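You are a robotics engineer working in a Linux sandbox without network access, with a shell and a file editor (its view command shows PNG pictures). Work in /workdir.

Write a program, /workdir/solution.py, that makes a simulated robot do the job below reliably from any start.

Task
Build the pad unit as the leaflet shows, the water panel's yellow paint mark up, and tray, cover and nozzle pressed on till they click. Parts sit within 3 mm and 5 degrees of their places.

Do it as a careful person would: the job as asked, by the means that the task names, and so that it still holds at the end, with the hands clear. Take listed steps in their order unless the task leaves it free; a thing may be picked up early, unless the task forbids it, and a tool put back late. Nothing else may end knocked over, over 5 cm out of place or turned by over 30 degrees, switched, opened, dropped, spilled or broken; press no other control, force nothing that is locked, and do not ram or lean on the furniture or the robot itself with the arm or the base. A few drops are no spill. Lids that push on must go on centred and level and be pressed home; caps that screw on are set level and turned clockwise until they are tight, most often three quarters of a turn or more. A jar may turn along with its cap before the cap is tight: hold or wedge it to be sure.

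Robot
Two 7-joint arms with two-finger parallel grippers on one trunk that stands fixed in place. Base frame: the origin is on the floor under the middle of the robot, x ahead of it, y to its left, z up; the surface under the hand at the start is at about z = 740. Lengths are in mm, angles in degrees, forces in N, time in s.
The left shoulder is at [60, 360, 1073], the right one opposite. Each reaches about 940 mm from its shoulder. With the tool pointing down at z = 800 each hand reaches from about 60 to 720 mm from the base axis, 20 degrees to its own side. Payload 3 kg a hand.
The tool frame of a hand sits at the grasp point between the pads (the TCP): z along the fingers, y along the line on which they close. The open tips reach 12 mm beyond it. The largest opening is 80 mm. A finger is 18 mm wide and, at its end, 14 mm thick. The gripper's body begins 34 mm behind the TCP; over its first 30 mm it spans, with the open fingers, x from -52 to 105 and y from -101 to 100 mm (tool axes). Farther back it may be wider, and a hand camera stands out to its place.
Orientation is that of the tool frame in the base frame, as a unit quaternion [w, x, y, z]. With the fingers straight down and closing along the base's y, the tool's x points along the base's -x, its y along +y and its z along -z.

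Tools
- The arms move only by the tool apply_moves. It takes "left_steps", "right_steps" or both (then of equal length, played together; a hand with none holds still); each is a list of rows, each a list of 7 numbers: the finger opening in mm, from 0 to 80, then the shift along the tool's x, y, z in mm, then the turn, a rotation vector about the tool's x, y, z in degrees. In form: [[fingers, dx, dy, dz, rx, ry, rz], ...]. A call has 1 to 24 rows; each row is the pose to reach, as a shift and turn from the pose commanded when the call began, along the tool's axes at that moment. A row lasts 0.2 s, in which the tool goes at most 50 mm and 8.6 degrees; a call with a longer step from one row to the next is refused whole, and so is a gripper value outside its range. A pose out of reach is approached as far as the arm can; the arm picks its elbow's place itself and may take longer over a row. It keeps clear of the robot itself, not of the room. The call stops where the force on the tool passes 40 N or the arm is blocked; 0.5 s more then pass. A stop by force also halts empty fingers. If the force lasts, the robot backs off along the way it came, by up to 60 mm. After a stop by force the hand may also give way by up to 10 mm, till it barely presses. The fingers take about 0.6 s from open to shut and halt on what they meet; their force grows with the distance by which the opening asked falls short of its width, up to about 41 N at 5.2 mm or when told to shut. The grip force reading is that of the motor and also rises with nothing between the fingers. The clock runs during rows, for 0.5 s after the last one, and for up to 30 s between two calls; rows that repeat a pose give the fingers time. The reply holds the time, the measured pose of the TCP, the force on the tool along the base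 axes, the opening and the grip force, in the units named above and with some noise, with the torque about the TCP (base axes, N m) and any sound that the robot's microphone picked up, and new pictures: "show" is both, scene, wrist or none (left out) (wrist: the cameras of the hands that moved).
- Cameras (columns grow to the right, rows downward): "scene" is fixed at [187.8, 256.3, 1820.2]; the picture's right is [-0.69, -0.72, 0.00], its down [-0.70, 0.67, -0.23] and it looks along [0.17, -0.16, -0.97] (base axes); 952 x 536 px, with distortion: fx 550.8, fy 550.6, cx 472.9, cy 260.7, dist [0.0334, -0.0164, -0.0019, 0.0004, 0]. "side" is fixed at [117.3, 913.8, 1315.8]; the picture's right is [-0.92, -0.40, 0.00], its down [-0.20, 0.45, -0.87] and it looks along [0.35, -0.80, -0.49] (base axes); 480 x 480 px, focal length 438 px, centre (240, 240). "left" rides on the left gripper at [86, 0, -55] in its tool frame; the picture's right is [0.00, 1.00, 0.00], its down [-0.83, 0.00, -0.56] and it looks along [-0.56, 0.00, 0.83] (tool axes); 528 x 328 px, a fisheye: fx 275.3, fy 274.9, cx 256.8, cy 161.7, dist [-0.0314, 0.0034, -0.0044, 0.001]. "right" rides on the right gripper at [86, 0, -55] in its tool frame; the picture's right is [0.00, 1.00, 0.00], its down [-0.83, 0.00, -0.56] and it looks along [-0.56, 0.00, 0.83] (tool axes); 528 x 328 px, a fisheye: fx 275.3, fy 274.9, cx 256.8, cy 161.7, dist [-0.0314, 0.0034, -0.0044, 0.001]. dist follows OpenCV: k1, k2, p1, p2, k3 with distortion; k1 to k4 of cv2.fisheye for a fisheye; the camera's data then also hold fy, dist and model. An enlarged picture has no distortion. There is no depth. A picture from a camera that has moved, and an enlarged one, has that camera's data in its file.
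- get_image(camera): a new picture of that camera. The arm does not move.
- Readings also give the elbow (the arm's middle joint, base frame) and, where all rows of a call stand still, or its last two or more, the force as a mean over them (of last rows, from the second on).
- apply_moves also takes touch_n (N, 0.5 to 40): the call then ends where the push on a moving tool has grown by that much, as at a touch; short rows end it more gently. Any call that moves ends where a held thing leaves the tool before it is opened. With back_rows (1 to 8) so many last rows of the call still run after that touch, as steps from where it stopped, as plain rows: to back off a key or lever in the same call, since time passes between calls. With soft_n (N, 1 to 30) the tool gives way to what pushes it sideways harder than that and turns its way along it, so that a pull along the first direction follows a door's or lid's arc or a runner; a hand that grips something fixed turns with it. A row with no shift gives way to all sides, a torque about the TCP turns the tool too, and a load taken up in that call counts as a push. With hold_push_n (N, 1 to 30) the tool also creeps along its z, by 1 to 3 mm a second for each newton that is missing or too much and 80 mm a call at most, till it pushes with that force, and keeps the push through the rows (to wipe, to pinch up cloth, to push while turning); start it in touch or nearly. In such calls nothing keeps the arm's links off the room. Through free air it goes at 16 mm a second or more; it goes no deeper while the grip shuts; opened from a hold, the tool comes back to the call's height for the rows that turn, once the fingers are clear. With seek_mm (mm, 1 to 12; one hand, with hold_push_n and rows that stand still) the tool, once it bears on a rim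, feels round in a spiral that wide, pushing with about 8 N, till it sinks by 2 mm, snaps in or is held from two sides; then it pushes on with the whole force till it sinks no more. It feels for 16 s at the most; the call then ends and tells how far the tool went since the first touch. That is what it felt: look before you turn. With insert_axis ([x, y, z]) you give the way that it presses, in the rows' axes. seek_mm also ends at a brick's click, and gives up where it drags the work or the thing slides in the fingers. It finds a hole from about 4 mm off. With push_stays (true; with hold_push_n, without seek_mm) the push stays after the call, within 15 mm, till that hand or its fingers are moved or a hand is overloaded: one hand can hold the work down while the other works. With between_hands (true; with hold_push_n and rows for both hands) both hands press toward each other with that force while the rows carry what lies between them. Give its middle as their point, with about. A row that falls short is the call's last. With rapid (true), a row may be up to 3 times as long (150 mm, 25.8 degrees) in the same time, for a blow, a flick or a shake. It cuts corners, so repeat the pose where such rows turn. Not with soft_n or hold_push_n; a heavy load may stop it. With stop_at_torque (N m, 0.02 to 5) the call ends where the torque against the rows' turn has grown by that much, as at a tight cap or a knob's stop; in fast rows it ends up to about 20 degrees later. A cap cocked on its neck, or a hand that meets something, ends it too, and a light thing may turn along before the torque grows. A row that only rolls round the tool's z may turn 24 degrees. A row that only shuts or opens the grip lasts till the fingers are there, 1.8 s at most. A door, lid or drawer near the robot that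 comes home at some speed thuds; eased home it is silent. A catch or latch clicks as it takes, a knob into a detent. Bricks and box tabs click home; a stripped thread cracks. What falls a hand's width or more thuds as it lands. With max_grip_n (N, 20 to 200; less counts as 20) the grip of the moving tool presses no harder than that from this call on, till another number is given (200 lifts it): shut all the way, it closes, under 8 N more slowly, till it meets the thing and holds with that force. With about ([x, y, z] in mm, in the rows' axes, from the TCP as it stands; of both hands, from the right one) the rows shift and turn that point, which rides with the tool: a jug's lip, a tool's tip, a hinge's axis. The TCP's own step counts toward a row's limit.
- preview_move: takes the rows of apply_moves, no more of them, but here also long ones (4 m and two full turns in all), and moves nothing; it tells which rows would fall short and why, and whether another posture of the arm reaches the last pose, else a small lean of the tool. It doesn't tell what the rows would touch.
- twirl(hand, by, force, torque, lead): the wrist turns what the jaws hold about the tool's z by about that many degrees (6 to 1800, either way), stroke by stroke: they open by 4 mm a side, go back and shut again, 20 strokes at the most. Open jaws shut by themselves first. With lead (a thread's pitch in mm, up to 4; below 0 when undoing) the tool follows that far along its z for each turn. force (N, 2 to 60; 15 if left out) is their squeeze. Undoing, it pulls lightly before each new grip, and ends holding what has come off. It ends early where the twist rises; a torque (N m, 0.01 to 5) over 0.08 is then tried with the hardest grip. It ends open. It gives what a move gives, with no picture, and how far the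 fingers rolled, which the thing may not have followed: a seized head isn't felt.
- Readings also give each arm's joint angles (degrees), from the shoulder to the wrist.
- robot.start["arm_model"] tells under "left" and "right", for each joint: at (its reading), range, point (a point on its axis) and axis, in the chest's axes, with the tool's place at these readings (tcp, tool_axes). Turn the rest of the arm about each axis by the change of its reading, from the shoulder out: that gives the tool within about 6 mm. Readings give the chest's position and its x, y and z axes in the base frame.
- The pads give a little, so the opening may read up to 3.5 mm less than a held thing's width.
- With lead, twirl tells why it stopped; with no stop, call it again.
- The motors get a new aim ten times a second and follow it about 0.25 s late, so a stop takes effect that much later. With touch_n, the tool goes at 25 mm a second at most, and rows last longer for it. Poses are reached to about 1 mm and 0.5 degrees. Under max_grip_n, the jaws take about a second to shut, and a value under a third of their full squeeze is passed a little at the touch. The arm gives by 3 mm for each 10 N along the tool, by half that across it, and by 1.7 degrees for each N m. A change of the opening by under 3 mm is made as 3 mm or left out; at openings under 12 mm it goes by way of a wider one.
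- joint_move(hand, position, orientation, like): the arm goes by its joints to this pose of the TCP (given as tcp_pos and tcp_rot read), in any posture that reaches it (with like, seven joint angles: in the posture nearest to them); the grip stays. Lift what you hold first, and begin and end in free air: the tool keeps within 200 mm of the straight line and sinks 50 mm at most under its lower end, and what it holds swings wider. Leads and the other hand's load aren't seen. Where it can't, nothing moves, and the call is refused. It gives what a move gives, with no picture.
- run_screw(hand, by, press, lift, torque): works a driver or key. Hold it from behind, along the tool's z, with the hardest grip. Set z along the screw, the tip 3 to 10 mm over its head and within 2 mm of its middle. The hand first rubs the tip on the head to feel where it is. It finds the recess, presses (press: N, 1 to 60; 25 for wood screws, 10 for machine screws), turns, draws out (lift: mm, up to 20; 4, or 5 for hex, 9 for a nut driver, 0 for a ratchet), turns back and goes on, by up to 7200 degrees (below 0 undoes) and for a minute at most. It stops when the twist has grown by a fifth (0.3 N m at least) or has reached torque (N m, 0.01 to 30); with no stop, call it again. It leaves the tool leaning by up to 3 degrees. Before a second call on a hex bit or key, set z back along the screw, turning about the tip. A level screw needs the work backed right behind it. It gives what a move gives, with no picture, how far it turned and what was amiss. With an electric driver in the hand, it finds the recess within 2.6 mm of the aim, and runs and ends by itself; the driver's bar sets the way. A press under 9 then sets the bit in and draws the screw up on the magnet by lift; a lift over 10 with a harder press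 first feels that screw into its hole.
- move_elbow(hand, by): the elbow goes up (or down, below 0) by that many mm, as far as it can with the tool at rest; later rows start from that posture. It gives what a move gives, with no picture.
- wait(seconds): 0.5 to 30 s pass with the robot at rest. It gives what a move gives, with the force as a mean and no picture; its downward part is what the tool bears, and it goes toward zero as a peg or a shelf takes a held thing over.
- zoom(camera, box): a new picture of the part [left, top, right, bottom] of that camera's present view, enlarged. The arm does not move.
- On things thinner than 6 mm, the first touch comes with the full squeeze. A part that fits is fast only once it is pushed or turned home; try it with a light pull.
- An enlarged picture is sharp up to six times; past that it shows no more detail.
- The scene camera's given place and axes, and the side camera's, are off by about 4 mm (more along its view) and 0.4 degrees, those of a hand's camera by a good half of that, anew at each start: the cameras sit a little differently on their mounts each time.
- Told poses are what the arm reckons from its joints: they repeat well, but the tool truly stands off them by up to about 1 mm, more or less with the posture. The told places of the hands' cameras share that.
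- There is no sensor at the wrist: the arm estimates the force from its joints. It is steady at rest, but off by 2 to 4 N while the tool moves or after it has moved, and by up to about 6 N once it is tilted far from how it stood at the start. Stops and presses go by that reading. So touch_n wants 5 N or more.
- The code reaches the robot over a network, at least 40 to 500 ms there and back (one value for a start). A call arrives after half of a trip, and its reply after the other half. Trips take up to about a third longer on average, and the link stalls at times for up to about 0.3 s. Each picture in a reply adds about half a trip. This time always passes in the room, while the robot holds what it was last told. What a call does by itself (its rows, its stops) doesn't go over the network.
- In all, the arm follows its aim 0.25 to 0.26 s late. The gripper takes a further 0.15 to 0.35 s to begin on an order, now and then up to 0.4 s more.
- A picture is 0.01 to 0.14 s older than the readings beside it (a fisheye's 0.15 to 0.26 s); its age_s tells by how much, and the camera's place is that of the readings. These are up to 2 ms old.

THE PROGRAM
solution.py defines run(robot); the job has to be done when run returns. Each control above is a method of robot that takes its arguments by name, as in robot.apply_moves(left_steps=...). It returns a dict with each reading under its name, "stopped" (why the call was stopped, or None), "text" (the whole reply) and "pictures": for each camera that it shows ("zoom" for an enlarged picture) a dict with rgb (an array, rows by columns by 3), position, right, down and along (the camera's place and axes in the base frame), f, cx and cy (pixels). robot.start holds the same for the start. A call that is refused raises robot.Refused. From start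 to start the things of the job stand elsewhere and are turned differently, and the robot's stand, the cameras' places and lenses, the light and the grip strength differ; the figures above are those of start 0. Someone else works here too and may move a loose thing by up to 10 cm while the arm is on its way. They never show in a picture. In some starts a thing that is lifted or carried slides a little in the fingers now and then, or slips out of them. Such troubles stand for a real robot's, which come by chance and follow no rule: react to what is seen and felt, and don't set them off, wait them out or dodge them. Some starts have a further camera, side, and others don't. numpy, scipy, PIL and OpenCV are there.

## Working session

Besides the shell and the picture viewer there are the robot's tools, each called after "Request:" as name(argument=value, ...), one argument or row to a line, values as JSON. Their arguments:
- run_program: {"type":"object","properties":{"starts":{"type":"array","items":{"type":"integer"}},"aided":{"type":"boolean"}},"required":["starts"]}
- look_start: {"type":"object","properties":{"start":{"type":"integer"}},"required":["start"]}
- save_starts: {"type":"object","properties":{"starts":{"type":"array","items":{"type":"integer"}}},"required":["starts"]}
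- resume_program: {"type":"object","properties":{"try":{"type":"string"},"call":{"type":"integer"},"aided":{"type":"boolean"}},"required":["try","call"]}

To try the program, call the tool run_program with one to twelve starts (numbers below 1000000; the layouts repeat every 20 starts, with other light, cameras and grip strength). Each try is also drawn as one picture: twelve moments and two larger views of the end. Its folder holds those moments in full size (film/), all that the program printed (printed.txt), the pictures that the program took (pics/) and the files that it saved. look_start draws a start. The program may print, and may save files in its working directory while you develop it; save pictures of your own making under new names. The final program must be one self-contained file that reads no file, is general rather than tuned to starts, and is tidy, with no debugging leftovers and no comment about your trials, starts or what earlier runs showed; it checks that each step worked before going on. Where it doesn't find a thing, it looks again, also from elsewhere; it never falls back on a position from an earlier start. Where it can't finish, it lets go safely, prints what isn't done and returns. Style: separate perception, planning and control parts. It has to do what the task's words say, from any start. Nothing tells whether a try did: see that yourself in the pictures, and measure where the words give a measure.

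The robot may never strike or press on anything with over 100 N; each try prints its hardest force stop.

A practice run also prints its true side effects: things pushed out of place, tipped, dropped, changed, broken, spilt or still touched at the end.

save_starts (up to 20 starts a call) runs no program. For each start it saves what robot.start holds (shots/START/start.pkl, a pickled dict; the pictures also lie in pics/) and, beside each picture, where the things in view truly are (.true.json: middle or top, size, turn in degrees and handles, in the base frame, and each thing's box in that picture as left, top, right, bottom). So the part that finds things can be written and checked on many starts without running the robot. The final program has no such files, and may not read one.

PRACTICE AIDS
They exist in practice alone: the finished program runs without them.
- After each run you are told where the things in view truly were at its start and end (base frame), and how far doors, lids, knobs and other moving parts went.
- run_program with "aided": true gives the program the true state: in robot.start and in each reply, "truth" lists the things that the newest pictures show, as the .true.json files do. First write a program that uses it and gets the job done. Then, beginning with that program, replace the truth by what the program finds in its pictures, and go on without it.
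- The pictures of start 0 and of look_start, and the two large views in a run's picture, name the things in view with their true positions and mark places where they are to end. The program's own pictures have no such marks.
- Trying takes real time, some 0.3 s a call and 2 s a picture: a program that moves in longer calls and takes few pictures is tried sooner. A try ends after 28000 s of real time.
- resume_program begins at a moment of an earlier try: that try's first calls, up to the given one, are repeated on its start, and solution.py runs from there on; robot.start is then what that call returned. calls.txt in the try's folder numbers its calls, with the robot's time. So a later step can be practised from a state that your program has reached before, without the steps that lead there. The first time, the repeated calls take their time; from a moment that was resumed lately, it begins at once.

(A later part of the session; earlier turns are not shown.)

```bash
cd /workdir; cat src/30_kit.py src/38_world.py src/46_eyes.py
```

```text
# ==================================================================================================
# The model of the kit. Each part's own axes are those that it has in the finished unit: z up,
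# y along the base, x to the base's far side.
# ==================================================================================================

BOARD_TOP = 752.0
BASE_ON_BOARD = shift(60, -45)
BOARD_SIZE = np.array([170.0, 420.0])
BOARD_FIXTURES = (box(52, (21, 34), (0, 30)).mirrored(Y).at(shift(0, -360))
                  + cylinder(12.5, (0, 18)).at(shift(-20, -265))
                  + box((30, 62), (135, 172), (0, 12)).mirrored(X, Y).at(BASE_ON_BOARD))
# The bench, and the room beyond the board's edges, which is left to whatever stands there.
KEEP_OUT = (box((-250, 900), 1200, (-100, -12)) + box((190, 900), 1200, (0, 265))
            + box((460, 900), 1200, (0, 1200)) + box((30, 900), (-1200, -432), (0, 145)))


@dataclass
class Grasp:
    tool: np.ndarray      # the tool's pose in the part's axes
    width: float
    opening: float
    cost: float = 0.0
    aside: float = 0.0    # the wide open hand stands off by this, and one finger draws the part in
    exact: bool = True    # if not, the part may turn as the fingers close, and end up narrower
    second: bool = False  # it is for a part that already stands in the unit

    def stance(self, taking):
        """The tool's pose in the part's axes and the opening, on taking the part or leaving it."""
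        if taking and self.aside:
            return self.tool @ shift(y=self.aside), 80
        return self.tool, self.opening


@dataclass(eq=False, repr=False)
class Part:
    name: str
    solids: Solids
    outline: Outline
    rests: tuple = (pose(),)      # how it may lie on the board, the usual way first
    seat: np.ndarray = field(default_factory=pose)      # its place in the base's axes
    turns: tuple = (0,)           # the turns about z that leave it the same
    foot: tuple = (0, 0, 0)       # a corner with which it enters the unit
    depth: float = 0.0            # how far above its seat it first meets the unit
    play: tuple = (0.2, 0.2)      # how loosely it sits there, along x and y
    clicks: bool = False
    grasps: list = ()             # to mount it
    spare_grasps: list = ()       # only to move it to where there is more room
    second_grasps: list = ()      # for the other hand, where one cannot take it all the way
    pushes: list = ()             # to press it home with the fingertips

    @property
    def feet(self):
        return np.array([(x, y, 1) for x in (-1, 1) for y in (-1, 1)]) * self.foot


def nearest_turn(part, T, other):
    """Of the poses that look the same as T, the one nearest to the other."""
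    return max((T @ turn(Z, angle) for angle in part.turns), key=lambda same: np.sum(same[:3, :3] * other[:3, :3]))


def alike(part, T, other, distance, angle):
    return bool(np.less(apart(nearest_turn(part, T, other), other), (distance, angle)).all())


def grasp_family(point, approach, closing, width, play, tilts=(0,), cost=0.0, flipped=0.0):
    """Grasps at a point, tilted about the closing line; `flipped` prices the camera's other side."""
    straight = pose(point) @ axes(approach, closing)
    return [Grasp(straight @ turn(Y, tilt) @ turn(Z, flip), width, min(width + 2 * play, 80),
                  cost + abs(tilt) / 15 + extra)
            for tilt in tilts for flip, extra in ((0, 0), (180, flipped)) if extra is not None]


def base_part():
    pan = box(50, 160, (0, 6)) + box((47, 50), 160, (0, 35)).mirrored(X) + box(50, (157, 160), (0, 35)).mirrored(Y)
    post = (box(36, (110, 145.5), (0, 45)) + box(36, (137, 145.5), (0, 105))
            + box((29.7, 36), (122, 145.5), (0, 105)).mirrored(X))
    return Part("base", pan + post.mirrored(Y), base_outline(), turns=(0, 180))


def strainer_part():
    tilts = (0, -12, 12, -20, 20, -28, 28)
    grasps = [grasp for aside, play in ((0, 8), (0, 4), (-4, 4), (4, 4))
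              for grasp in grasp_family((aside, 0, 24), -Z, Y, 38, play, tilts, abs(aside) / 3 + (8 - play) / 4, None)]
    spare = []
    for forward in (0, -2, 2):
        spare += grasp_family((2 * forward, 0, 24), -Z, Y, 38, 4, range(-45, 46, 5), abs(forward) / 3, None)
        for side in (-1, 1):
            by_wall = grasp_family((forward, 16 * side, 23), -Z, Y, 5, 3, range(-25, 26, 5), 1 + abs(forward) / 3, None)
            spare += by_wall + [replace(grasp, aside=31 * side, cost=grasp.cost + 1) for grasp in by_wall]
    spare = [replace(grasp, exact=False) for grasp in spare]
    rests = (pose(), shift(12, 0, 19) @ axes(-X, Y), shift(z=24) @ turn(Y, 180))
    return Part("strainer", cylinder(19, (0, 24)), strainer_outline(), rests, shift(z=6), tuple(range(0, 360, 10)),
                depth=9, play=(1, 1), grasps=grasps, spare_grasps=spare)


def frame_part():
    leg = box(28.5, (129.5, 136), (-1, 289.3)) + box((24.5, 28.5), (122, 134.5), (-1, 285.5)).mirrored(X)
    solids = leg.mirrored(Y) + box(28.5, 133, (-1, 22)) + box(19, 70, (-7, 0)) + box(8, 8, (-20, 0))
    grasps = [grasp for side in (-1, 1)
              for grasp in grasp_family((-23, side * 128.3, 112), X, -Y, 12.3, 14, (0, -15, 15), flipped=1.0)]
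    return Part("frame", solids, frame_outline(), (shift(-135, 0, 28.4) @ turn(Y, 90),), shift(z=46), foot=(28, 135, -1),
                depth=60, play=(1.2, 1.2), grasps=grasps, spare_grasps=grasps)


def panel_part():
    grasps = grasp_family((0, -106.5, 60), Y, X, 41, 14, flipped=2.0)
    second = [replace(grasp, second=True) for along in (0, -35, 35, -70, 70)
              for grasp in grasp_family((0, along, 113), -Z, X, 41, 12, (0, -12, 12, -22, 22), cost=abs(along) / 35)]
    return Part("panel", box(20.5, 126.5, 123), panel_outline(), (shift(z=126.5) @ axes(-X, -Z),), shift(z=186),
                (0, 180), (20, 126, -123), depth=272, play=(3, 1.5), grasps=grasps, second_grasps=second)


def tray_part():
    solids = box(22.3, 127, (-50, 0)) + box(35.5, 113, (-2, 0)) + box(16.5, 132, (-2, 0))
    across = [grasp for along in (-20, 20) for grasp in grasp_family((0, along, 1), -Z, X, 70.5, 5, (0, -12, 12))]
    by_wall = [grasp for side, along in itertools.product((-28, 28), (-20, 20))
               for grasp in grasp_family((side, along, 1), -Z, X, 15, 4, (0, -12, 12))]
    return Part("tray", solids, tray_outline(), (shift(z=50),), shift(z=338), foot=(22, 120, -50), depth=47, clicks=True,
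                grasps=across, spare_grasps=by_wall, pushes=grasp_family((0, 18, FINGER_TIP), -Z, X, 44, 0, (0, -12, 12)))


def cover_part():
    solids = box(23, 127, (-20, -17)) + box(20, 112, (-27, -20)) + cylinder(13.8, (-17, 0))
    grasps = [grasp for angle in (0, 90, 45, -45)
              for grasp in grasp_family((0, 0, -1), -Z, direction(angle), 27, 9, (0, -12, 12), cost=abs(angle) / 60)]
    pushes = [grasp for angle in (0, 90)
              for grasp in grasp_family((0, 0, FINGER_TIP), -Z, direction(angle), 0, 0, (0, -12, 12))]
    return Part("cover", solids, cover_outline(), (shift(z=27),), shift(z=358), (0, 180), (20, 110, -27), depth=8,
                clicks=True, grasps=grasps, spare_grasps=grasps, pushes=pushes)


def nozzle_part():
    solids = cylinder(5.4, (-16, 0)) + cylinder(11, (0, 12)) + cylinder(8.4, (12, 30))
    grasps = [grasp for (tilt, height), play in itertools.product(((0, 3), (12, 4.5), (22, 5.5)), (7, 3.5))
              for grasp in grasp_family((height, 0, 22), -X, Y, 16.5, play, (-tilt,), (7 - play) / 4, flipped=3.0)]
    slants = [(np.array([0, np.cos(a), np.sin(a)]), max(22.0, 46 * abs(np.sin(a)) + 14 * abs(np.cos(a))))
              for a in np.radians([0, -15, 15, -30, 30, -45, 45, -75, 75, 90])]
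    spare = [grasp for (closing, width), tilt, forward, height
             in itertools.product(slants, range(-50, 51, 5), (0, -4, 4), (3, 6))
             for grasp in grasp_family((height + min(abs(tilt) / 8, 2), 0, 7) + forward * np.cross(X, closing), -X,
                                       closing, round(width), 4, (tilt,),
                                       3 * abs(closing[1] * closing[2]) + (abs(forward) + height - 3) / 6)]
    spare = [replace(grasp, exact=False) for grasp in spare]
    pushes = [grasp for angle in (0, 90)
              for grasp in grasp_family((0, 0, 30 + FINGER_TIP), -Z, direction(angle), 0, 0, (0, -12, 12))]
    return Part("nozzle", solids, nozzle_outline(), (shift(7, 0, 10) @ axes(-X, Y),), shift(z=358),
                tuple(range(0, 360, 60)), (0, 0, -16), depth=16, clicks=True, grasps=grasps, spare_grasps=spare, pushes=pushes)


BOARD = Part("board", box(*BOARD_SIZE, (-12, 0)), board_outline(), turns=(0, 180))
BASE, STRAINER, FRAME, PANEL = base_part(), strainer_part(), frame_part(), panel_part()
TRAY, COVER, NOZZLE = tray_part(), cover_part(), nozzle_part()
ORDER = (STRAINER, FRAME, PANEL, TRAY, COVER, NOZZLE)
SUPPORT = {STRAINER: BASE, FRAME: BASE, PANEL: FRAME, TRAY: FRAME, COVER: TRAY, NOZZLE: COVER}


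def bearers_of(part):
    """The parts by which a part's seat is known."""
    return [SUPPORT[part], *([SUPPORT[SUPPORT[part]]] if SUPPORT[part] in SUPPORT else [])]


# ==================================================================================================
# Perception: what is believed
# ==================================================================================================

def spread(mm, degrees):
    """The covariance of a pose; each of the two is one number or three, in the pose's own axes."""
    return np.diag(np.r_[np.broadcast_to(mm, 3), np.broadcast_to(degrees, 3)].astype(float) ** 2)


def flat(mm, degrees):
    """The covariance of a thing that may have slid on what it stands on."""
    return spread(np.r_[np.broadcast_to(mm, 2), 0], (0, 0, degrees))


def looseness(part):
    """The covariance of a part about its seat."""
    return flat(0.6 * np.array(part.play), 0.2 * part.play[0]) + spread(0.15, 0.06)


def adjoint(T):
    """Takes a small motion in the axes of T to the axes in which T is given."""
    R, lever = T[:3, :3], np.cross(np.eye(3), T[:3, 3])
    return np.block([[R, np.radians(1) * lever @ R], [np.zeros((3, 3)), R]])


class World:
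    """The poses of parts, hands and cameras, with the covariance of all their errors together.

    A thing may ride on a carrier: a part or a camera on a hand, a hand on its told pose. What one
    picture shows of two things thus tells how they stand to each other, whatever the camera's error."""

    def __init__(self):
        self.local, self.carrier, self.slot = {}, {}, {}
        self.covariance = np.zeros((0, 0))
        self.mounted = []

    def __contains__(self, key):
        return key in self.local

    def __getitem__(self, key):
        carrier = self.carrier.get(key)
        return self.local[key] if carrier is None else self[carrier] @ self.local[key]

    def copy(self):
        other = World()
        other.take_over(self)
        return other

    def take_over(self, other):
        for name, value in vars(other).items():
            setattr(self, name, value.copy())

    def place(self, key, T, covariance, carrier=None):
        """Starts afresh with a thing; T is its pose on its carrier."""
        if key not in self.slot:
            self.slot[key] = slice(len(self.covariance), len(self.covariance) + 6)
            self.covariance = np.pad(self.covariance, (0, 6))
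        own = self.slot[key]
        self.covariance[own], self.covariance[:, own] = 0, 0
        self.covariance[own, own] = covariance
        self.local[key], self.carrier[key] = T, carrier

    def forget(self, key):
        self.local.pop(key, None)
        self.carrier.pop(key, None)

    def loosen(self, keys, covariance, frame):
        """Allows for these things having moved together, by a covariance about the given frame."""
        moves = np.zeros((len(self.covariance), 6))
        for key in keys:
            moves[self.slot[key]] = adjoint(inv(self[key]) @ frame)
        self.covariance += moves @ covariance @ moves.T

    def suppose(self, part, T, covariance):
        """Starts afresh with a part at about this pose. All parts that are not held ride on the base."""
        self.place(part, T if part is BASE else inv(self[BASE]) @ T, spread(0, 0), None if part is BASE else BASE)
        self.loosen([part], covariance, part.solids.at(T).middle)

    def fade(self, key, kept, usual, covariance):
        """Keeps only a share of what is known of a pose that otherwise scatters so about a usual one."""
        own = self.slot[key]
        self.local[key] = between(usual, self.local[key], kept)
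        self.covariance[own] *= kept
        self.covariance[:, own] *= kept
        self.covariance[own, own] += (1 - kept ** 2) * covariance

    def note_mounted(self, part):
        """From now on the part rides on what bears it."""
        self.place(part, inv(self[SUPPORT[part]]) @ self.nearest_seat(part), looseness(part), SUPPORT[part])
        self.mounted.append(part)

    def unsettle(self, part):
        """Allows for the base or a mounted part having shifted within its play."""
        if part is BASE:
            self.loosen([BASE], flat(0.6, 0.2), self[BASE])
        else:
            self.fade(part, 0.8, inv(self[SUPPORT[part]]) @ self.nearest_seat(part), looseness(part))

    def carry(self, key, carrier):
        """Hands a thing over to another carrier, where it is."""
        T, own, moves = self[key], self.slot[key], np.eye(len(self.covariance))
        for holder, sign in ((self.carrier[key], 1), (carrier, -1)):
            moves[own, self.slot[holder]] += sign * adjoint(inv(T) @ self[holder])
        self.covariance = moves @ self.covariance @ moves.T
        self.local[key], self.carrier[key] = inv(self[carrier]) @ T, carrier

    def correct(self, change):
        for key, own in self.slot.items():
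            if key in self:
                self.local[key] = self.local[key] @ from_twist(change[own])

    def slopes(self, key, points, ways):
        """How far points of a thing move along the given ways with each of the errors."""
        slopes = np.zeros((len(points), len(self.covariance)))
        while key in self.slot:
            T = self[key]
            levers = np.radians(np.cross(points - T[:3, 3], ways))
            slopes[:, self.slot[key]] = np.c_[ways @ T[:3, :3], levers @ T[:3, :3]]
            key = self.carrier[key]
        return slopes

    def offset_slopes(self, key, other, points):
        """The slopes of where these points of one thing are relative to another, along x, y and z."""
        points, ways = np.repeat(points, 3, 0), np.tile(np.eye(3), (len(points), 1))
        return self.slopes(key, points, ways) - self.slopes(other, points, ways)

    def doubt(self, key, other, points):
        """The largest standard deviations along x, y and z of these points, relative to another thing."""
        slopes = self.offset_slopes(key, other, points)
        return np.sqrt((slopes @ self.covariance * slopes).sum(1)).reshape(-1, 3).max(0)

    @property
    def parts(self):
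        return [part for part in (BASE, *ORDER) if part in self]

    @property
    def board(self):
        return self[BASE] @ inv(BASE_ON_BOARD)

    def off_board(self, points):
        """How far points lie beyond the board's edges, seen from above."""
        return np.linalg.norm((np.abs(apply(inv(self.board), points)[..., :2]) - BOARD_SIZE).clip(0), axis=-1)

    def seat(self, part):
        """Where the part belongs, as the part that bears it stands now."""
        return self[SUPPORT[part]] @ inv(SUPPORT[part].seat) @ part.seat

    def nearest_seat(self, part):
        return nearest_turn(part, self.seat(part), self[part])

    def feet_offsets(self, part):
        """How far the part's feet are from where they belong, in the seat's axes."""
        return apply(inv(self.nearest_seat(part)) @ self[part], part.feet) - part.feet

    def solids(self, without=()):
        things = (part.solids.at(self[part]) for part in self.parts if part not in without)
        return sum(things, BOARD_FIXTURES.at(self.board))


# ==================================================================================================
# Perception: looking
# ==================================================================================================

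SCENE_ERROR = spread((4, 4, 12), 0.4)
SCENE_DRIFT = spread((1.5, 1.5, 4), 0.08)          # stands for its lens's errors, from one region to the next
MOUNT_ERROR = spread((1.4, 1.4, 2.5), 0.22)
REST_ERROR = spread(0.3, 0.15)
SLIP = spread((2.5, 0.3, 2.5), (0.6, 3, 0.9))      # of a part in the fingers, in the tool's axes
BY_SIZE = (FRAME, PANEL, COVER, TRAY, STRAINER, NOZZLE)


class Eyes:
    """Takes pictures and brings the world into line with them."""

    def __init__(self, link, world, hands):
        self.link, self.world, self.hands = link, world, hands
        self.lenses = link.readings["pictures"]
        self.sureness = {}       # that a part's ends have been told apart rightly
        scene = self.lenses["scene"]
        world.place("scene", pose(scene["position"]) @ axes(scene["along"], np.array(scene["down"])), SCENE_ERROR)
        for hand in hands:
            world.place(hand.name, CAMERA_MOUNT, MOUNT_ERROR, hand.tool)

    def screens(self, camera):
        """What of the robot may be in a camera's way."""
        bodies = (gripper_solids(hand.width).at(hand.pose) if hand.name == camera else hand.solids() for hand in self.hands)
        return sum(bodies, Solids()).grown(2)

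    def size(self, camera):
        return np.array(self.lenses[camera]["rgb"].shape[1::-1], float)

    def pixels(self, camera, points):
        """Roughly where points lie in a camera's own picture, and the pixels to a millimetre there."""
        lens, local = self.lenses[camera], apply(inv(self.world[camera]), points)
        angle = np.arctan2(np.linalg.norm(local[:, :2], axis=1), local[:, 2])[:, None]
        radius = np.tan(angle.clip(0, 1.3)) if camera == "scene" else angle
        return (unit(local[:, :2]) * radius * lens["f"] + [lens["cx"], lens["cy"]],
                lens["f"] / np.linalg.norm(local, axis=1, keepdims=True))

    def frame(self, camera, points, margin):
        """The corners of the part of a camera's picture that holds these points."""
        pixels, scale = self.pixels(camera, points)
        low = (pixels - margin * scale - 5).min(0).clip(0, self.size(camera) - 40)
        return np.array([low, (pixels + margin * scale + 5).max(0).clip(low + 40, self.size(camera))])

    def picture(self, camera, frame):
        if not self.link.at_rest:
            self.link.call("wait", seconds=0.5)
        reply = self.link.call("zoom", camera=camera, box=np.ravel(frame).tolist())
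        return Picture(reply["pictures"]["zoom"], camera, self.screens(camera))

    def track(self, pictures, parts):
        result = explain(self.world, pictures, parts)
        dev_fit(self, 'track', self.world, pictures, parts, result)  #D
        self.world.take_over(result.world)

    def follow(self, pictures, part, others, motion, frame):
        """Brings a part up to date that may have moved. Tells whether it shows in the pictures."""
        result = follow(self.world, pictures, part, others, motion, frame)
        dev_fit(self, 'follow', self.world, pictures, [part, *others], result, motion, frame)  #D
        if result:
            self.world.take_over(result.world)
        return bool(result)

    def calibrate(self, hand):
        """Finds how a hand's camera sits on its mount, from the finger pads in its picture."""
        pads = Part("pads", Solids(), pads_outline(hand.width))
        picture = self.picture(hand.name, self.frame(hand.name, pads.outline.body.at(hand.pose).corners, 6))
        picture.screens = Solids()
        self.world.place(pads, pose(), spread(0.1, 0), hand.tool)
        self.track([picture], [pads])
        self.world.forget(pads)

    def identify(self, camera, part, candidates):
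        """Looks closely at guessed poses of a part, and keeps the one that its edges bear out."""
        trials = []
        for guess in candidates:
            corners = part.solids.at(guess).corners
            mm, degrees = 6 + np.ptp(corners[:, 2]) / 30, 1 + 400 / np.linalg.norm(np.ptp(corners[:, :2], axis=0))
            picture = self.picture(camera, self.frame(camera, corners, 2 * mm))
            for T in either_way(part, guess):
                trial = self.world.copy()
                trial.suppose(part, T, flat(mm, degrees) + REST_ERROR)
                result = fit(trial, [picture], [part])
                dev_fit(self, 'identify', trial, [picture], [part], result)  #D
                place = result.world[part]
                support = result.support[part] - min(result.world.off_board(place[:3, 3]) / 200, 0.15)
                trials.append((np.nan_to_num(distinction(result.world, picture, part, place)), support, result.world, picture))
                log('   distinction %.3f' % trials[-1][0]) if part.outline.token else None  #D
            if max(support for _, support, *_ in trials) >= GOOD_SUPPORT:
                break
        needed = max([GOOD_SUPPORT - 0.07] + [support - 0.15 for _, support, *_ in trials])
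        trials = [trial for trial in trials if trial[1] >= needed]
        if trials:
            _, _, trial, picture = max(trials, key=lambda one: one[:2])
            self.world.take_over(trial)
            self.sureness[part] = 0.0
            self.tell_ends(picture, part)
        return bool(trials)

    def tell_ends(self, picture, part):
        """Turns a lying part end for end if, by all pictures so far, its token is at the other end."""
        if part.outline.reversible:
            own, other = either_way(part, self.world[part])
            lead = distinction(self.world, picture, part, own) - distinction(self.world, picture, part, other)
            self.sureness[part] = self.sureness.get(part, 0.0) + np.nan_to_num(lead)
            log('   ends', part.name, '%.3f %.3f' % (lead, self.sureness[part]))  #D
            if self.sureness[part] < 0:
                self.sureness[part] *= -1
                self.world.suppose(part, other, flat(1, 1) + REST_ERROR)

    def locate(self, camera, part):
        """Finds a lying part where it was, or nearly so. Tells whether it is there."""
        solids = part.solids.at(self.world[part])
        picture = self.picture(camera, self.frame(camera, solids.corners, 10))
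        if not self.follow([picture], part, [], flat(3, 2), solids.middle):
            return False
        self.tell_ends(picture, part)
        return True

    def overview(self, camera):
        frame = [(0, 0), self.size(camera)]
        if BASE in self.world:
            frame = self.frame(camera, box(*BOARD_SIZE, (0, 100)).at(self.world.board).corners, 60)
        return Overview(self.world, self.picture(camera, frame))

    def find_base(self, camera):
        """Finds the board by its colour, and the base on it. Tells whether they are there."""
        boards = guesses(self.overview(camera), BOARD, Solids(), 2)
        return self.identify(camera, BASE, [nearest_turn(BOARD, board, pose()) @ BASE_ON_BOARD for board in boards])

    def survey(self, camera, parts):
        """Looks for these loose parts, where they were or anywhere else. Returns those not found."""
        missing = [part for part in BY_SIZE if part in parts and not (part in self.world and self.locate(camera, part))]
        overview = self.overview(camera) if missing else None
        for part in missing.copy():
            known = (other.outline.body.at(self.world[other]) for other in self.world.parts if other not in missing)
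            if self.identify(camera, part, guesses(overview, part, sum(known, Solids()).grown(3), 3)):
                missing.remove(part)
        return missing

    def register(self):
        """Finds with the hands' cameras where the board that the scene camera shows stands to the arms."""
        self.world.loosen(["scene", BASE], spread((12, 12, 0), (0, 0, 0.5)), self.world[BASE])
        whole = box(*BOARD_SIZE, (0, 260)).at(self.world.board)
        self.track(self.close_ups([hand.name for hand in self.hands], self.world.parts, [whole], 40), self.world.parts)

    def close_ups(self, cameras, parts, regions, margin):
        """Pictures of what each camera can see of the parts in the first region, and in the others
        where that shows them much larger."""
        pictures = []
        for camera in cameras:
            eye, screens, frames = self.world[camera][:3, 3], self.screens(camera), []
            points = np.concatenate([visible_pieces(self.world, part, eye, screens)[0][:, 0] for part in parts])
            pixels = self.pixels(camera, points)[0]
            points = points[((pixels > 0) & (pixels < self.size(camera))).all(1)]
            for region in regions:
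                inside = points[region.distances(points).min(0) < 0]
                if len(inside) > 5:
                    frame = self.frame(camera, inside, margin)
                    if not frames or np.ptp(frames[0], axis=0).max() > 1.7 * max(np.ptp(frame, axis=0).max(), 88):
                        frames.append(frame)
            pictures += [self.picture(camera, frame) for frame in frames]
        return pictures

    def inspect(self, cameras, part, motion, frame, in_unit=True):
        """Finds a part again that may have moved so about this frame, together with what is to bear it.

        Tells whether the part was seen."""
        T, bearers = self.world[part], bearers_of(part) if in_unit else []
        regions = [part.solids.grown(55 if in_unit else 5).at(T)]
        if in_unit and part.foot[1]:
            mouth = shift(z=part.depth) @ self.world.seat(part)
            regions += [box(50, 30, 35).at(mouth @ shift(0, end * part.foot[1], part.foot[2])) for end in (-1, 1)]
        pictures = self.close_ups(cameras, [part, *bearers], regions, 8)
        for bearer in bearers:
            self.world.unsettle(bearer)
        if "scene" in cameras:
            self.world.loosen(["scene"], SCENE_DRIFT, self.world["scene"])
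        return self.follow(pictures, part, bearers, motion, frame)

    def judge_of_views(self, holder, helper):
        """A function that tells how much doubt a view from the helper would leave about the held part's feet."""
        part, trial = holder.load, self.world.copy()
        parts, screens = [part, *bearers_of(part)], holder.solids().grown(2)
        trial.loosen([part], SLIP, holder.pose)
        trial.loosen([SUPPORT[part]], flat(1, 0.3), trial[SUPPORT[part]])
        trial = foresee(trial, trial[holder.name], self.screens(holder.name), parts)
        fingers = gripper_solids(helper.width).grown(2).at(inv(CAMERA_MOUNT))
        feet = apply(trial[part], part.feet)

        def judge(view):
            doubt = foresee(trial, view, screens + fingers.at(view), parts).doubt(part, SUPPORT[part], feet)
            return np.linalg.norm(doubt * [1, 1, 0.3])
        return judge
```

```bash
cd /workdir; cat src/42_fit.py src/44_search.py; cat dev/devtail.py; cat lg.sh
```

```text
# ==================================================================================================
# Perception: fitting outlines to pictures
# ==================================================================================================

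PEAKS = 5             # how many edges are kept along each search line
REACH = 32            # steps to each side along a search line
LEAST_SUPPORT, GOOD_SUPPORT = 0.42, 0.62           # to follow a part, and to know it anew


class Picture:
    """An enlarged, hence undistorted, picture, and the robot's body as it stood in it."""

    def __init__(self, data, camera, screens):
        self.rgb, self.camera, self.screens = data["rgb"], camera, screens
        self.f, self.centre = data["f"], np.array([data["cx"], data["cy"]])
        self.size = np.array(self.rgb.shape[1::-1])
        self.levels = self.rgb.astype(np.float32) + 16

    def project(self, view, points):
        local = (points - view[:3, 3]) @ view[:3, :3]
        return local[..., :2] / np.maximum(local[..., 2:], 1e-3) * self.f + self.centre

    def shows(self, pixels, margin=0):
        return ((pixels >= margin) & (pixels <= self.size - 1 - margin)).all(-1)

    def light(self, blur):
        """The picture in proportion to the light, so that blurring leaves its edges in place."""
        return cv2.GaussianBlur(self.levels ** 2, (0, 0), blur)

    def tints(self, blur):
        """How light, how warm and how green each pixel is."""
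        red, green, blue = np.moveaxis(cv2.GaussianBlur(np.log(self.levels), (0, 0), blur), -1, 0)
        return np.stack([(red + green + blue) / 3, red - blue, green - (red + blue) / 2], -1)

    def roughness(self, scale):
        """How much fine pattern there is about each pixel, at `scale` pixels to the millimetre."""
        grey = cv2.GaussianBlur(np.log(self.levels).mean(2), (0, 0), max(0.7, 0.25 * scale))
        slope = np.hypot(*np.gradient(grey)) * max(1.0, 0.35 * scale)
        return cv2.GaussianBlur(np.clip(slope / 0.045 - 0.25, 0, 1), (0, 0), max(1.2, 1.1 * scale))[..., None]


def model_error(outline):
    """How closely the true edges keep to an outline."""
    return 1.2 if outline.ragged else 0.25


def look_up(image, pixels):
    grid = pixels.reshape(len(pixels), -1, 2).astype(np.float32)
    values = cv2.remap(image, grid, None, cv2.INTER_LINEAR, borderMode=cv2.BORDER_REPLICATE)
    return values.reshape(*pixels.shape[:-1], -1)


def visible_pieces(world, part, eye, screens):
    """The pieces of a part's outline that can be seen from the eye, the edge that each is on, and
    the side (1 or -1) on which the part lies where a piece is on its silhouette."""
    outline, T = part.outline, world[part]
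    pieces, edge = outline.pieces(apply(inv(T), eye))
    pieces, body = apply(T, pieces), outline.body.at(T)
    middle = pieces[:, PIECE_POINTS // 2]
    aside = unit(np.cross(middle - eye, pieces[:, -1] - pieces[:, 0]))
    covered = [body.hide(eye, 2 * (middle + way * aside) - eye, 0).astype(int) for way in (1.2, -1.2)]
    side = covered[0] - covered[1]
    others = sum((other.outline.body.at(world[other]) for other in world.parts if other is not part), body + screens)
    seen = np.flatnonzero(side != 0 if outline.ragged else side == side)
    hidden = others.hide(eye, pieces[seen][:, [0, PIECE_POINTS // 2, -1]].reshape(-1, 3)).reshape(-1, 3)
    seen = seen[~hidden.any(1)]
    return pieces[seen], edge[seen], side[seen]


@dataclass
class Readings:
    """For each piece of outline: what edges lie across it, and how it would move with each error."""

    slopes: np.ndarray       # pixels across the piece for each error of the world
    peaks: np.ndarray        # where the edges lie, in pixels from the piece
    strengths: np.ndarray
    clutter: np.ndarray      # how much edge strength there is to a pixel of search line
    width: np.ndarray        # how closely the true edge is expected
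    chance: np.ndarray       # that it shows at all
    weight: np.ndarray       # less than 1, since the pieces of one edge share their errors
    owner: np.ndarray
    ways: np.ndarray         # the direction in the room that lies across the piece
    debug: np.ndarray  #D

    @staticmethod
    def joined(several):
        return Readings(*(np.concatenate(columns) for columns in zip(*(vars(one).values() for one in several))))

    def odds(self, moved, width, rows=slice(None)):
        """For pieces moved so far, how well each edge explains them, against none doing so."""
        off = (self.peaks[rows] - moved[..., None]) / width[..., None]
        scale = self.chance[rows] / (1 - self.chance[rows]) / (2.5 * width * self.clutter[rows])
        return self.strengths[rows] * scale[..., None] * np.exp(-0.5 * off ** 2)


def read_edges(world, picture, part, covariance):
    """Searches across each visible piece of the part's outline, as far as the covariance asks."""
    view, outline = world[picture.camera], part.outline
    pieces, edge, side = visible_pieces(world, part, view[:3, 3], picture.screens)
    pixels = picture.project(view, pieces)
    usable = picture.shows(pixels, 3).all(1) & (np.linalg.norm(pixels[:, -1] - pixels[:, 0], axis=1) > 3)
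    pieces, pixels, edge, side = (values[usable] for values in (pieces, pixels, edge, side))
    length = np.linalg.norm(pixels[:, -1] - pixels[:, 0], axis=1)
    normals = unit(np.gradient(pixels, axis=1))[..., ::-1] * [-1, 1]
    middle, normal = pixels[:, PIECE_POINTS // 2], normals[:, PIECE_POINTS // 2]
    offsets = middle[None] - middle[:, None]
    crowded = ((np.abs(normal @ normal.T) > 0.97) & (np.abs((offsets * normal[:, None]).sum(2)) < 2.5)
               & (np.linalg.norm(offsets, axis=2) < 0.7 * length[:, None] + 2.5) & (edge != edge[:, None])).any(1)
    keep = (side != 0) | ~crowded
    if keep.sum() < 3:
        return None
    points, pixels, normals, normal, edge, side, length = (
        values[keep] for values in (pieces[:, PIECE_POINTS // 2], pixels, normals, normal, edge, side, length))

    local = apply(inv(view), points)
    scale = picture.f / local[:, 2]
    ways = np.c_[normal, -(normal * local[:, :2]).sum(1) / local[:, 2]] * scale[:, None] @ view[:3, :3].T
    slopes = world.slopes(part, points, ways) - world.slopes(picture.camera, points, ways)
    reach = 3 * np.sqrt((slopes @ covariance * slopes).sum(1)) + 5
    step = max(1.0, np.percentile(reach, 80) / REACH, np.median(scale) * (0.5 if outline.ragged else 0.15))

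    lines = pixels[:, None] + step * np.arange(-REACH - 1, REACH + 2)[:, None, None] * normals[:, None]
    if outline.ragged:
        profile = look_up(picture.roughness(np.median(scale)), lines).mean(2)
        response = (profile[:, 2:, 0] - profile[:, :-2, 0]).clip(*np.where(side > 0, [[0], [9]], [[-9], [0]])[..., None])
        response = contrast = np.abs(response) / step * max(1.2, 1.1 * np.median(scale)) * 0.3
    else:
        profile = look_up(picture.light(0.55 * step), lines).mean(2)
        change = (profile[:, 2:] - profile[:, :-2]) / 2
        response = np.sqrt((change ** 2).mean(2))
        response *= np.where(change.mean(2) * (side * outline.tone)[:, None] < 0, 0.3, 1)
        contrast = response / profile[:, 1:-1].mean(2) / 2
    before, here, after = response[:, :-2], response[:, 1:-1], response[:, 2:]
    floor = np.maximum(0.008, 2.5 * np.percentile(contrast, 25, axis=1, keepdims=True))
    strength = np.where(contrast > floor, contrast / (contrast + 0.05), 0)[:, 1:-1] * (here > before) * (here >= after)
    place = step * (np.arange(1 - REACH, REACH) + 0.5 * (before - after) / np.minimum(before - 2 * here + after, -1e-9))
    near = np.abs(np.arange(1 - REACH, REACH) * step) < np.maximum(reach, 10 * step)[:, None]
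    best = np.argsort(-strength * near, axis=1)[:, :PEAKS]
    clutter = ((strength * near).sum(1) + 0.6) / near.sum(1) / step
    width = np.hypot(0.45 * step, scale * model_error(outline))
    weight = np.bincount(edge)[edge] ** -0.5 * np.minimum(length / 12, 1) * np.where(side != 0, 1, 0.5)
    return Readings(slopes, np.take_along_axis(np.where(strength > 0, place, 0), best, 1),
                    np.take_along_axis(strength * near, best, 1), clutter, width, np.where(side != 0, 0.85, 0.55),
                    weight, np.full(len(edge), part), unit(ways),
                    np.c_[edge, side, pixels[:, 0], pixels[:, -1], normal, ways @ world[part][:3, :3], apply(inv(world[part]), points)],  #D
                    )


def sample_matches(readings, covariance, random, count=400):
    """Likely errors, found by matching piece after piece in many ways at once (a particle filter)."""
    errors, covariance, weights = np.zeros((count, len(covariance))), covariance.copy(), np.ones(count)
    promise = readings.strengths.max(1) * readings.chance / readings.clutter * readings.weight ** 0.5
    for row in np.argsort(-promise * random.uniform(0.3, 1, len(promise)))[:150]:
        gain = covariance @ readings.slopes[row]
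        variance = gain @ readings.slopes[row] + (1.5 * readings.width[row]) ** 2
        moved = errors @ readings.slopes[row]
        odds = np.c_[readings.odds(moved, np.sqrt(variance), row), np.ones(count)].cumsum(1)
        choice = (odds < random.uniform(0, odds[:, -1])[:, None]).sum(1)
        surprise = np.where(choice < PEAKS, readings.peaks[row, choice % PEAKS] - moved,
                            random.normal(0, np.sqrt(variance), count))
        errors += np.outer(surprise, gain / variance)
        covariance -= np.outer(gain, gain / variance)
        weights *= odds[:, -1] ** 0.5
        weights /= weights.sum()
        if (weights ** 2).sum() > 2.5 / count:
            errors, weights = errors[random.choice(count, count, p=weights)], np.ones(count)
    return errors[random.choice(count, 6, p=weights / weights.sum())]


def polish(readings, covariance, so_far, error):
    """The nearest best error by reweighted least squares, its covariance, and the evidence for it: the
    logarithm of how much likelier the readings are with the outlines there than with nothing there.

    The readings were taken with the error `so_far` already allowed for."""
    slopes = readings.slopes
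    for blur in (1.6, 1.3, 1, 1, 1, 1):
        odds = readings.odds(slopes @ (error - so_far), blur * readings.width)
        total = odds.sum(1)
        target = (odds * readings.peaks).sum(1) / np.maximum(total, 1e-12) + slopes @ so_far
        weighted = slopes.T * (total / (1 + total) * readings.weight / readings.width ** 2)
        shrink = np.linalg.inv(np.eye(len(covariance)) + covariance @ weighted @ slopes)
        error = shrink @ covariance @ weighted @ target
    surprise = error @ weighted @ (target - slopes @ error)
    evidence = readings.weight @ np.log((1 + total) * (1 - readings.chance)) + (np.linalg.slogdet(shrink)[1] - surprise) / 2
    return error, shrink @ covariance, evidence, total


def share_found(readings, found, part):
    """The share of a part's edges that were found. The direction that is worst borne out counts for
    half, since a part that has slid along its length still matches on its long sides."""
    own = readings.owner == part
    weight, ways = (readings.weight * readings.chance)[own], readings.ways[own]
    overall = weight @ found[own] / (weight.sum() + 0.5)
    directional = np.linalg.solve(ways.T * weight @ ways + np.eye(3) / 2,
                                  ways.T * weight * found[own] @ ways + overall * np.eye(3) / 2)
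    return (overall + np.linalg.eigvals(directional).real.min()) / 2


@dataclass
class Fit:
    world: World          # as it is in the light of some pictures
    support: dict         # for each part, the share of its edges that were found
    evidence: float = 0.0


def fit(world, pictures, parts):
    """Fits the outlines of these parts to the pictures."""
    error, covariance, random = np.zeros(len(world.covariance)), world.covariance, np.random.default_rng(0)
    trial, support, evidence = world.copy(), dict.fromkeys(parts, 0.0), 0.0
    for search in (True, True, False):
        found = [read_edges(trial, picture, part, covariance) for picture in pictures for part in parts]
        if not any(found):
            break
        readings = Readings.joined(filter(None, found))
        starts = [error, *(error + sample_matches(readings, covariance, random) if search else ())]
        error, left, evidence, odds = max((polish(readings, world.covariance, error, start) for start in starts),
                                          key=lambda result: result[2])
        covariance = 4 * left + 0.03 * covariance
        trial = world.copy()
        trial.correct(error)
        trial.covariance = (left + left.T) / 2
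        support = {part: share_found(readings, odds / (1 + odds), part) for part in parts}
        DEV['fit'] = (found, readings, odds)  #D
    return Fit(trial, support, evidence)


def explain(world, pictures, parts):
    """A fit of those of the parts that show in the pictures."""
    result = fit(world, pictures, parts)
    if any(0 < share < LEAST_SUPPORT for share in result.support.values()):
        rest = explain(world, pictures, [part for part in parts if result.support[part] >= LEAST_SUPPORT])
        DEV['rejected'] = result  #D
        return replace(rest, support={**dict.fromkeys(parts, 0.0), **rest.support})
    return result


def follow(world, pictures, part, others, motion, frame):
    """Fits a part that may have moved by a covariance about a frame, taking it to have moved no more than
    the pictures call for. Gives None if it does not show in them."""
    results = []
    for scale, doubt in ((0.02, 0), (1, 3), (8, 6)):
        trial = world.copy()
        trial.loosen([part], scale * motion, frame)
        result = explain(trial, pictures, [part, *others])
        results.append(replace(result, evidence=result.evidence - doubt))
    DEV['follow'] = results  #D
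    return max((result for result in results if result.support[part]), key=lambda result: result.evidence, default=None)


def foresee(world, view, screens, parts):
    """The world with the covariance that it would have after a picture of these parts from this pose."""
    trial, eye = world.copy(), view[:3, 3]
    trial.place("trial camera", view, spread(1, 0.2))
    known = np.zeros_like(trial.covariance)
    for part in parts:
        pieces, edge, side = visible_pieces(world, part, eye, screens)
        points = pieces[:, PIECE_POINTS // 2]
        rays, local = points - eye, apply(inv(view), points)
        ways = np.cross(unit(rays), pieces[:, -1] - pieces[:, 0])
        distance = np.linalg.norm(rays, axis=1)
        weight = (np.bincount(edge)[edge] ** -0.5 * np.where(side != 0, 0.8, 0.2)
                  * np.minimum(np.linalg.norm(ways, axis=1) * 50 / distance, 1)
                  * (np.abs(local[:, :2]) < [1.1, 0.6] * local[:, 2:]).all(1))
        slopes = trial.slopes(part, points, unit(ways)) - trial.slopes("trial camera", points, unit(ways))
        known += slopes.T * weight / (model_error(part.outline) ** 2 + (distance / 1000) ** 2) @ slopes
    trial.covariance = np.linalg.solve(np.eye(len(known)) + trial.covariance @ known, trial.covariance)
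    return trial


# ==================================================================================================
# Perception: searching the bench by colour and rough shape
# ==================================================================================================

CELL = 3.0
GROUND = np.stack(np.meshgrid(np.arange(150, 900, CELL), np.arange(-680, 720, CELL), 0, indexing="ij"), 3)[:, :, 0]
SOFTNESS = np.array([0.3, 0.18, 0.06, 0.3])     # of the limits of a colour
LEAST_MATCH = 0.35


class Overview:
    """A picture of the bench, with its colours taken relative to the board's wood."""

    def __init__(self, world, picture):
        self.picture, self.view = picture, world[picture.camera]
        pixels = picture.project(self.view, GROUND + BOARD_TOP * Z)
        own, shown = picture.tints(0.75), picture.shows(pixels)
        ground = look_up(own, pixels)
        if BASE in world:
            self.off_board = world.off_board(GROUND)
            wooden = shown & (self.off_board < 1)
        else:
            self.off_board = np.zeros(shown.shape)
            wooden = shown & (ground[..., WARM] > np.percentile(ground[..., WARM], 15) + 0.3)
        if wooden.sum() < 300:
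            raise Trouble("the board is not in view")
        scale = picture.f / (self.view[2, 3] - BOARD_TOP)
        self.traits = np.dstack([own - np.median(ground[wooden], 0), picture.roughness(max(scale, 1.5))])

    def evidence(self, limits, height, known):
        """Over the ground: 1 where this colour shows at this height, -1 where another does, and 0 where
        the robot or one of the known solids is in the way."""
        inside = np.minimum(self.traits - limits[:, 0], limits[:, 1] - self.traits) / SOFTNESS
        fits = np.clip(inside + 0.5, 0, 1).prod(2).astype(np.float32)
        points, eye = GROUND + (BOARD_TOP + height) * Z, self.view[:3, 3]
        pixels = self.picture.project(self.view, points)
        sparse = points[1::3, 1::3]
        beyond = eye + (sparse - eye) * (eye[2] - BOARD_TOP) / (eye[2] - BOARD_TOP - height)
        hidden = (self.picture.screens + known).hide(eye, beyond.reshape(-1, 3)).reshape(sparse.shape[:2])
        seen = cv2.resize(1 - hidden.astype(np.float32), GROUND.shape[1::-1]) * self.picture.shows(pixels)
        return (2 * look_up(fits, pixels)[..., 0] - 1) * seen


def stencil(body):
    """Weights that reward a colour on the body's footprint and punish it round about."""
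    height = np.ptp(body.corners[:, 2])
    gap = 2 + 0.15 * min(height, 60)
    count = int((np.linalg.norm(body.corners[:, :2], axis=1).max() + gap + 15) / CELL)
    steps = np.arange(-count, count + 1) * CELL
    points = np.stack(np.meshgrid(steps, steps, -1, indexing="ij"), 3).reshape(-1, 3)
    footprint = body.hide(1e6 * Z, points, 0).reshape(len(steps), -1)
    away = ndimage.distance_transform_edt(~footprint) * CELL
    ring = (away > gap) & (away < gap + 13)
    return (footprint / footprint.sum() - 0.6 * ring / ring.sum()).astype(np.float32)


def guesses(overview, part, known, count):
    """The likeliest resting poses of a part by its colour, those on the board and the usual way up first."""
    found = []
    for rest in part.rests:
        bias = -overview.off_board / 150 - (0 if rest is part.rests[0] else 0.1)
        body = part.outline.body.at(rest)
        top, weights = body.corners[:, 2].max(), stencil(body)
        evidence = np.mean([overview.evidence(part.outline.colour, top * share, known)
                            for share in ((0.25, 0.85) if top > 100 else (0.6,))], 0).astype(np.float32)
        period = 360 / len(part.turns) if abs(rest[2, 2]) > 0.9 else 360
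        middle = (len(weights) // 2,) * 2
        for yaw in np.linspace(0, period, int(np.ceil(period / max(130 / middle[0], 1.5))), endpoint=False):
            turned = cv2.warpAffine(weights, cv2.getRotationMatrix2D(middle, yaw, 1), weights.shape)
            match = cv2.filter2D(evidence, -1, turned, borderType=cv2.BORDER_CONSTANT) + bias
            peaks = np.argwhere((match == cv2.dilate(match, np.ones((15, 15)))) & (match > LEAST_MATCH))
            found += [(match[i, j], shift(*GROUND[i, j] + BOARD_TOP * Z) @ turn(Z, yaw) @ rest) for i, j in peaks]
    best = []
    for _, T in sorted(found, key=lambda one: -one[0]):
        if not any(alike(part, either, other, 25, 35) for other in best for either in either_way(part, T)):
            best.append(T)
            DEV.setdefault('match', []).append(round(float(_), 2))  #D
        if len(best) == count:
            break
    return best


def either_way(part, T):
    """The pose, and for a part whose ends differ by little, the same end for end."""
    middle = part.solids.at(T).middle
    return [T, middle @ turn(Z, 180) @ inv(middle) @ T] if part.outline.token else [T]


def distinction(world, picture, part, T):
    """How clearly the picture shows the token of a part at this pose; NaN if that place is not in view."""
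    if not part.outline.token:
        return 0.0
    lines, tint = part.outline.token
    view, points = world[picture.camera], apply(T, lines)
    pixels = picture.project(view, points)
    if not picture.shows(pixels).all() or picture.screens.hide(view[:3, 3], points.reshape(-1, 3)).any():
        return np.nan
    return look_up(picture.tints(1.5), pixels)[..., tint].std(1).max()



import pickle, time, traceback
np.set_printoptions(suppress=True, linewidth=200, precision=2)
DEV={'calls':[],'fits':[],'n':0,'t':0,'truth':{}}
LOG=open('log.txt','w')
def log(*a): print('%3d %5.0f'%(DEV['n'],DEV['t']),*a,flush=True,file=LOG)
NAMES={'drain strainer':STRAINER,'short pad frame':FRAME,'small water panel':PANEL,'black water tray':TRAY,'splash cover':COVER,'feed nozzle':NOZZLE,'drain base':BASE}
def dev_call(link,name,args,reply):
    DEV['n']+=1; DEV['t']=link.readings.get('time',0)
    if name=='zoom':
        reply['pictures']['zoom']['n']=DEV['n']
        for t in reply.get('truth',[]):
            if t['name'] in NAMES: DEV['truth'][NAMES[t['name']]]=(DEV['n'],t)
    if name not in('zoom','wait'):
        DEV['calls'].append((DEV['n'],name,args,{k:v for k,v in reply.items() if k not in('pictures','text','truth')}))
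        extra=[l for l in reply['text'].split('\n') if not l.startswith(('time','left_','right_','chest','left joints','right joints')) and 'as much as was asked' not in l]
        if extra: log('TEXT',[l[:300] for l in extra])
_pi=Picture.__init__
def _init(self,data,*a): _pi(self,data,*a); self.n=data.get('n')
Picture.__init__=_init
def dev_name(k): return getattr(k,'name',k)
def dev_world(W): return dict(local={dev_name(k):v for k,v in W.local.items()},carrier={dev_name(k):dev_name(v) for k,v in W.carrier.items()},slot={dev_name(k):v for k,v in W.slot.items() if k in W or dev_name(k)!='pads'},covariance=W.covariance.astype(np.float32),mounted=[p.name for p in W.mounted])
CENTRE={BASE:52,STRAINER:12,FRAME:134.8,PANEL:0,TRAY:-25.5,COVER:-14.5,NOZZLE:7}
def dev_truth(W,part):
    if part not in DEV['truth'] or DEV['n']-DEV['truth'][part][0]>8: return ''
    t=DEV['truth'][part][1]; return ' T-B%s y%s t%s'%(np.round(np.array(t['centre'])-apply(W[part],[0,0,CENTRE[part]]),1),t['yaw'],t['tilt'])
def dev_fit(eyes,tag,W,pictures,parts,result,motion=None,frame=None):
    if tag=='follow':
        tag+=' '+','.join('%.2f:%.0f'%(r.support[parts[0]],r.evidence)+'*'*(r is result) for r in DEV['follow'])
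        if not result: result=DEV.get('rejected') or DEV['follow'][-1]; tag+=' NONE'
    DEV['rejected']=None
    trial=result.world; support={p:result.support.get(p,0) for p in parts}
    DEV['fits'].append(dict(tag=tag,motion=motion,frame=frame,pics=[(p.n,p.camera,p.screens.poses.astype(np.float32),p.screens.half) for p in pictures],parts=[p.name for p in parts],prior=dev_world(W),post=dev_world(trial),support={p.name:v for p,v in support.items()},widths={h.name:h.width for h in eyes.hands}))
    log('#%d'%(len(DEV['fits'])-1),tag,''.join(p.camera[0] for p in pictures),'; '.join('%s %.2f d%.1f/%.1f%s'%(p.name,support[p],*apart(W[p],trial[p]),dev_truth(trial,p)) for p in parts))
def dev_plan(tag,part,plan): log(tag,part.name,plan and (plan.hand.name,'%.1f'%plan.cost,np.round(twist(plan.grasp.tool)),plan.grasp.opening,np.round(plan.pick),None if plan.target is None else np.round(plan.target[:3,3])))
def dev_state(job,part,*more):
    W=job.world; log('  >',*more,part.name,'off',np.round(twist(inv(W.nearest_seat(part))@W[part]),1),'doubt',W.doubt(part,SUPPORT[part],apply(W[part],part.feet)),
        *[('slid',np.round(twist(h.held@h.grasp.tool),1)) for h in job.hands if h.load is part])
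_run=run
def run(robot):
    t=time.process_time()
    try: _run(robot)
    except Exception as e: traceback.print_exc(file=LOG); print('EXC',repr(e))
    log('cpu',time.process_time()-t)
    pickle.dump(dict(calls=DEV['calls'],fits=DEV['fits'],start={k:v for k,v in robot.start.items() if k!='pictures'}),open('dev.pkl','wb'))
#!/bin/bash
# lg.sh run from to [width] : log lines with call numbers in range
sed 's/np.float64//g; s/array//g; s/  */ /g; s/\[ /[/g; s/^ //' runs/$1/log.txt | grep -v 'follow left\|follow right' | awk -v a=${2:-0} -v b=${3:-99999} '$1>=a && $1<=b' | cut -c1-${4:-190}
```

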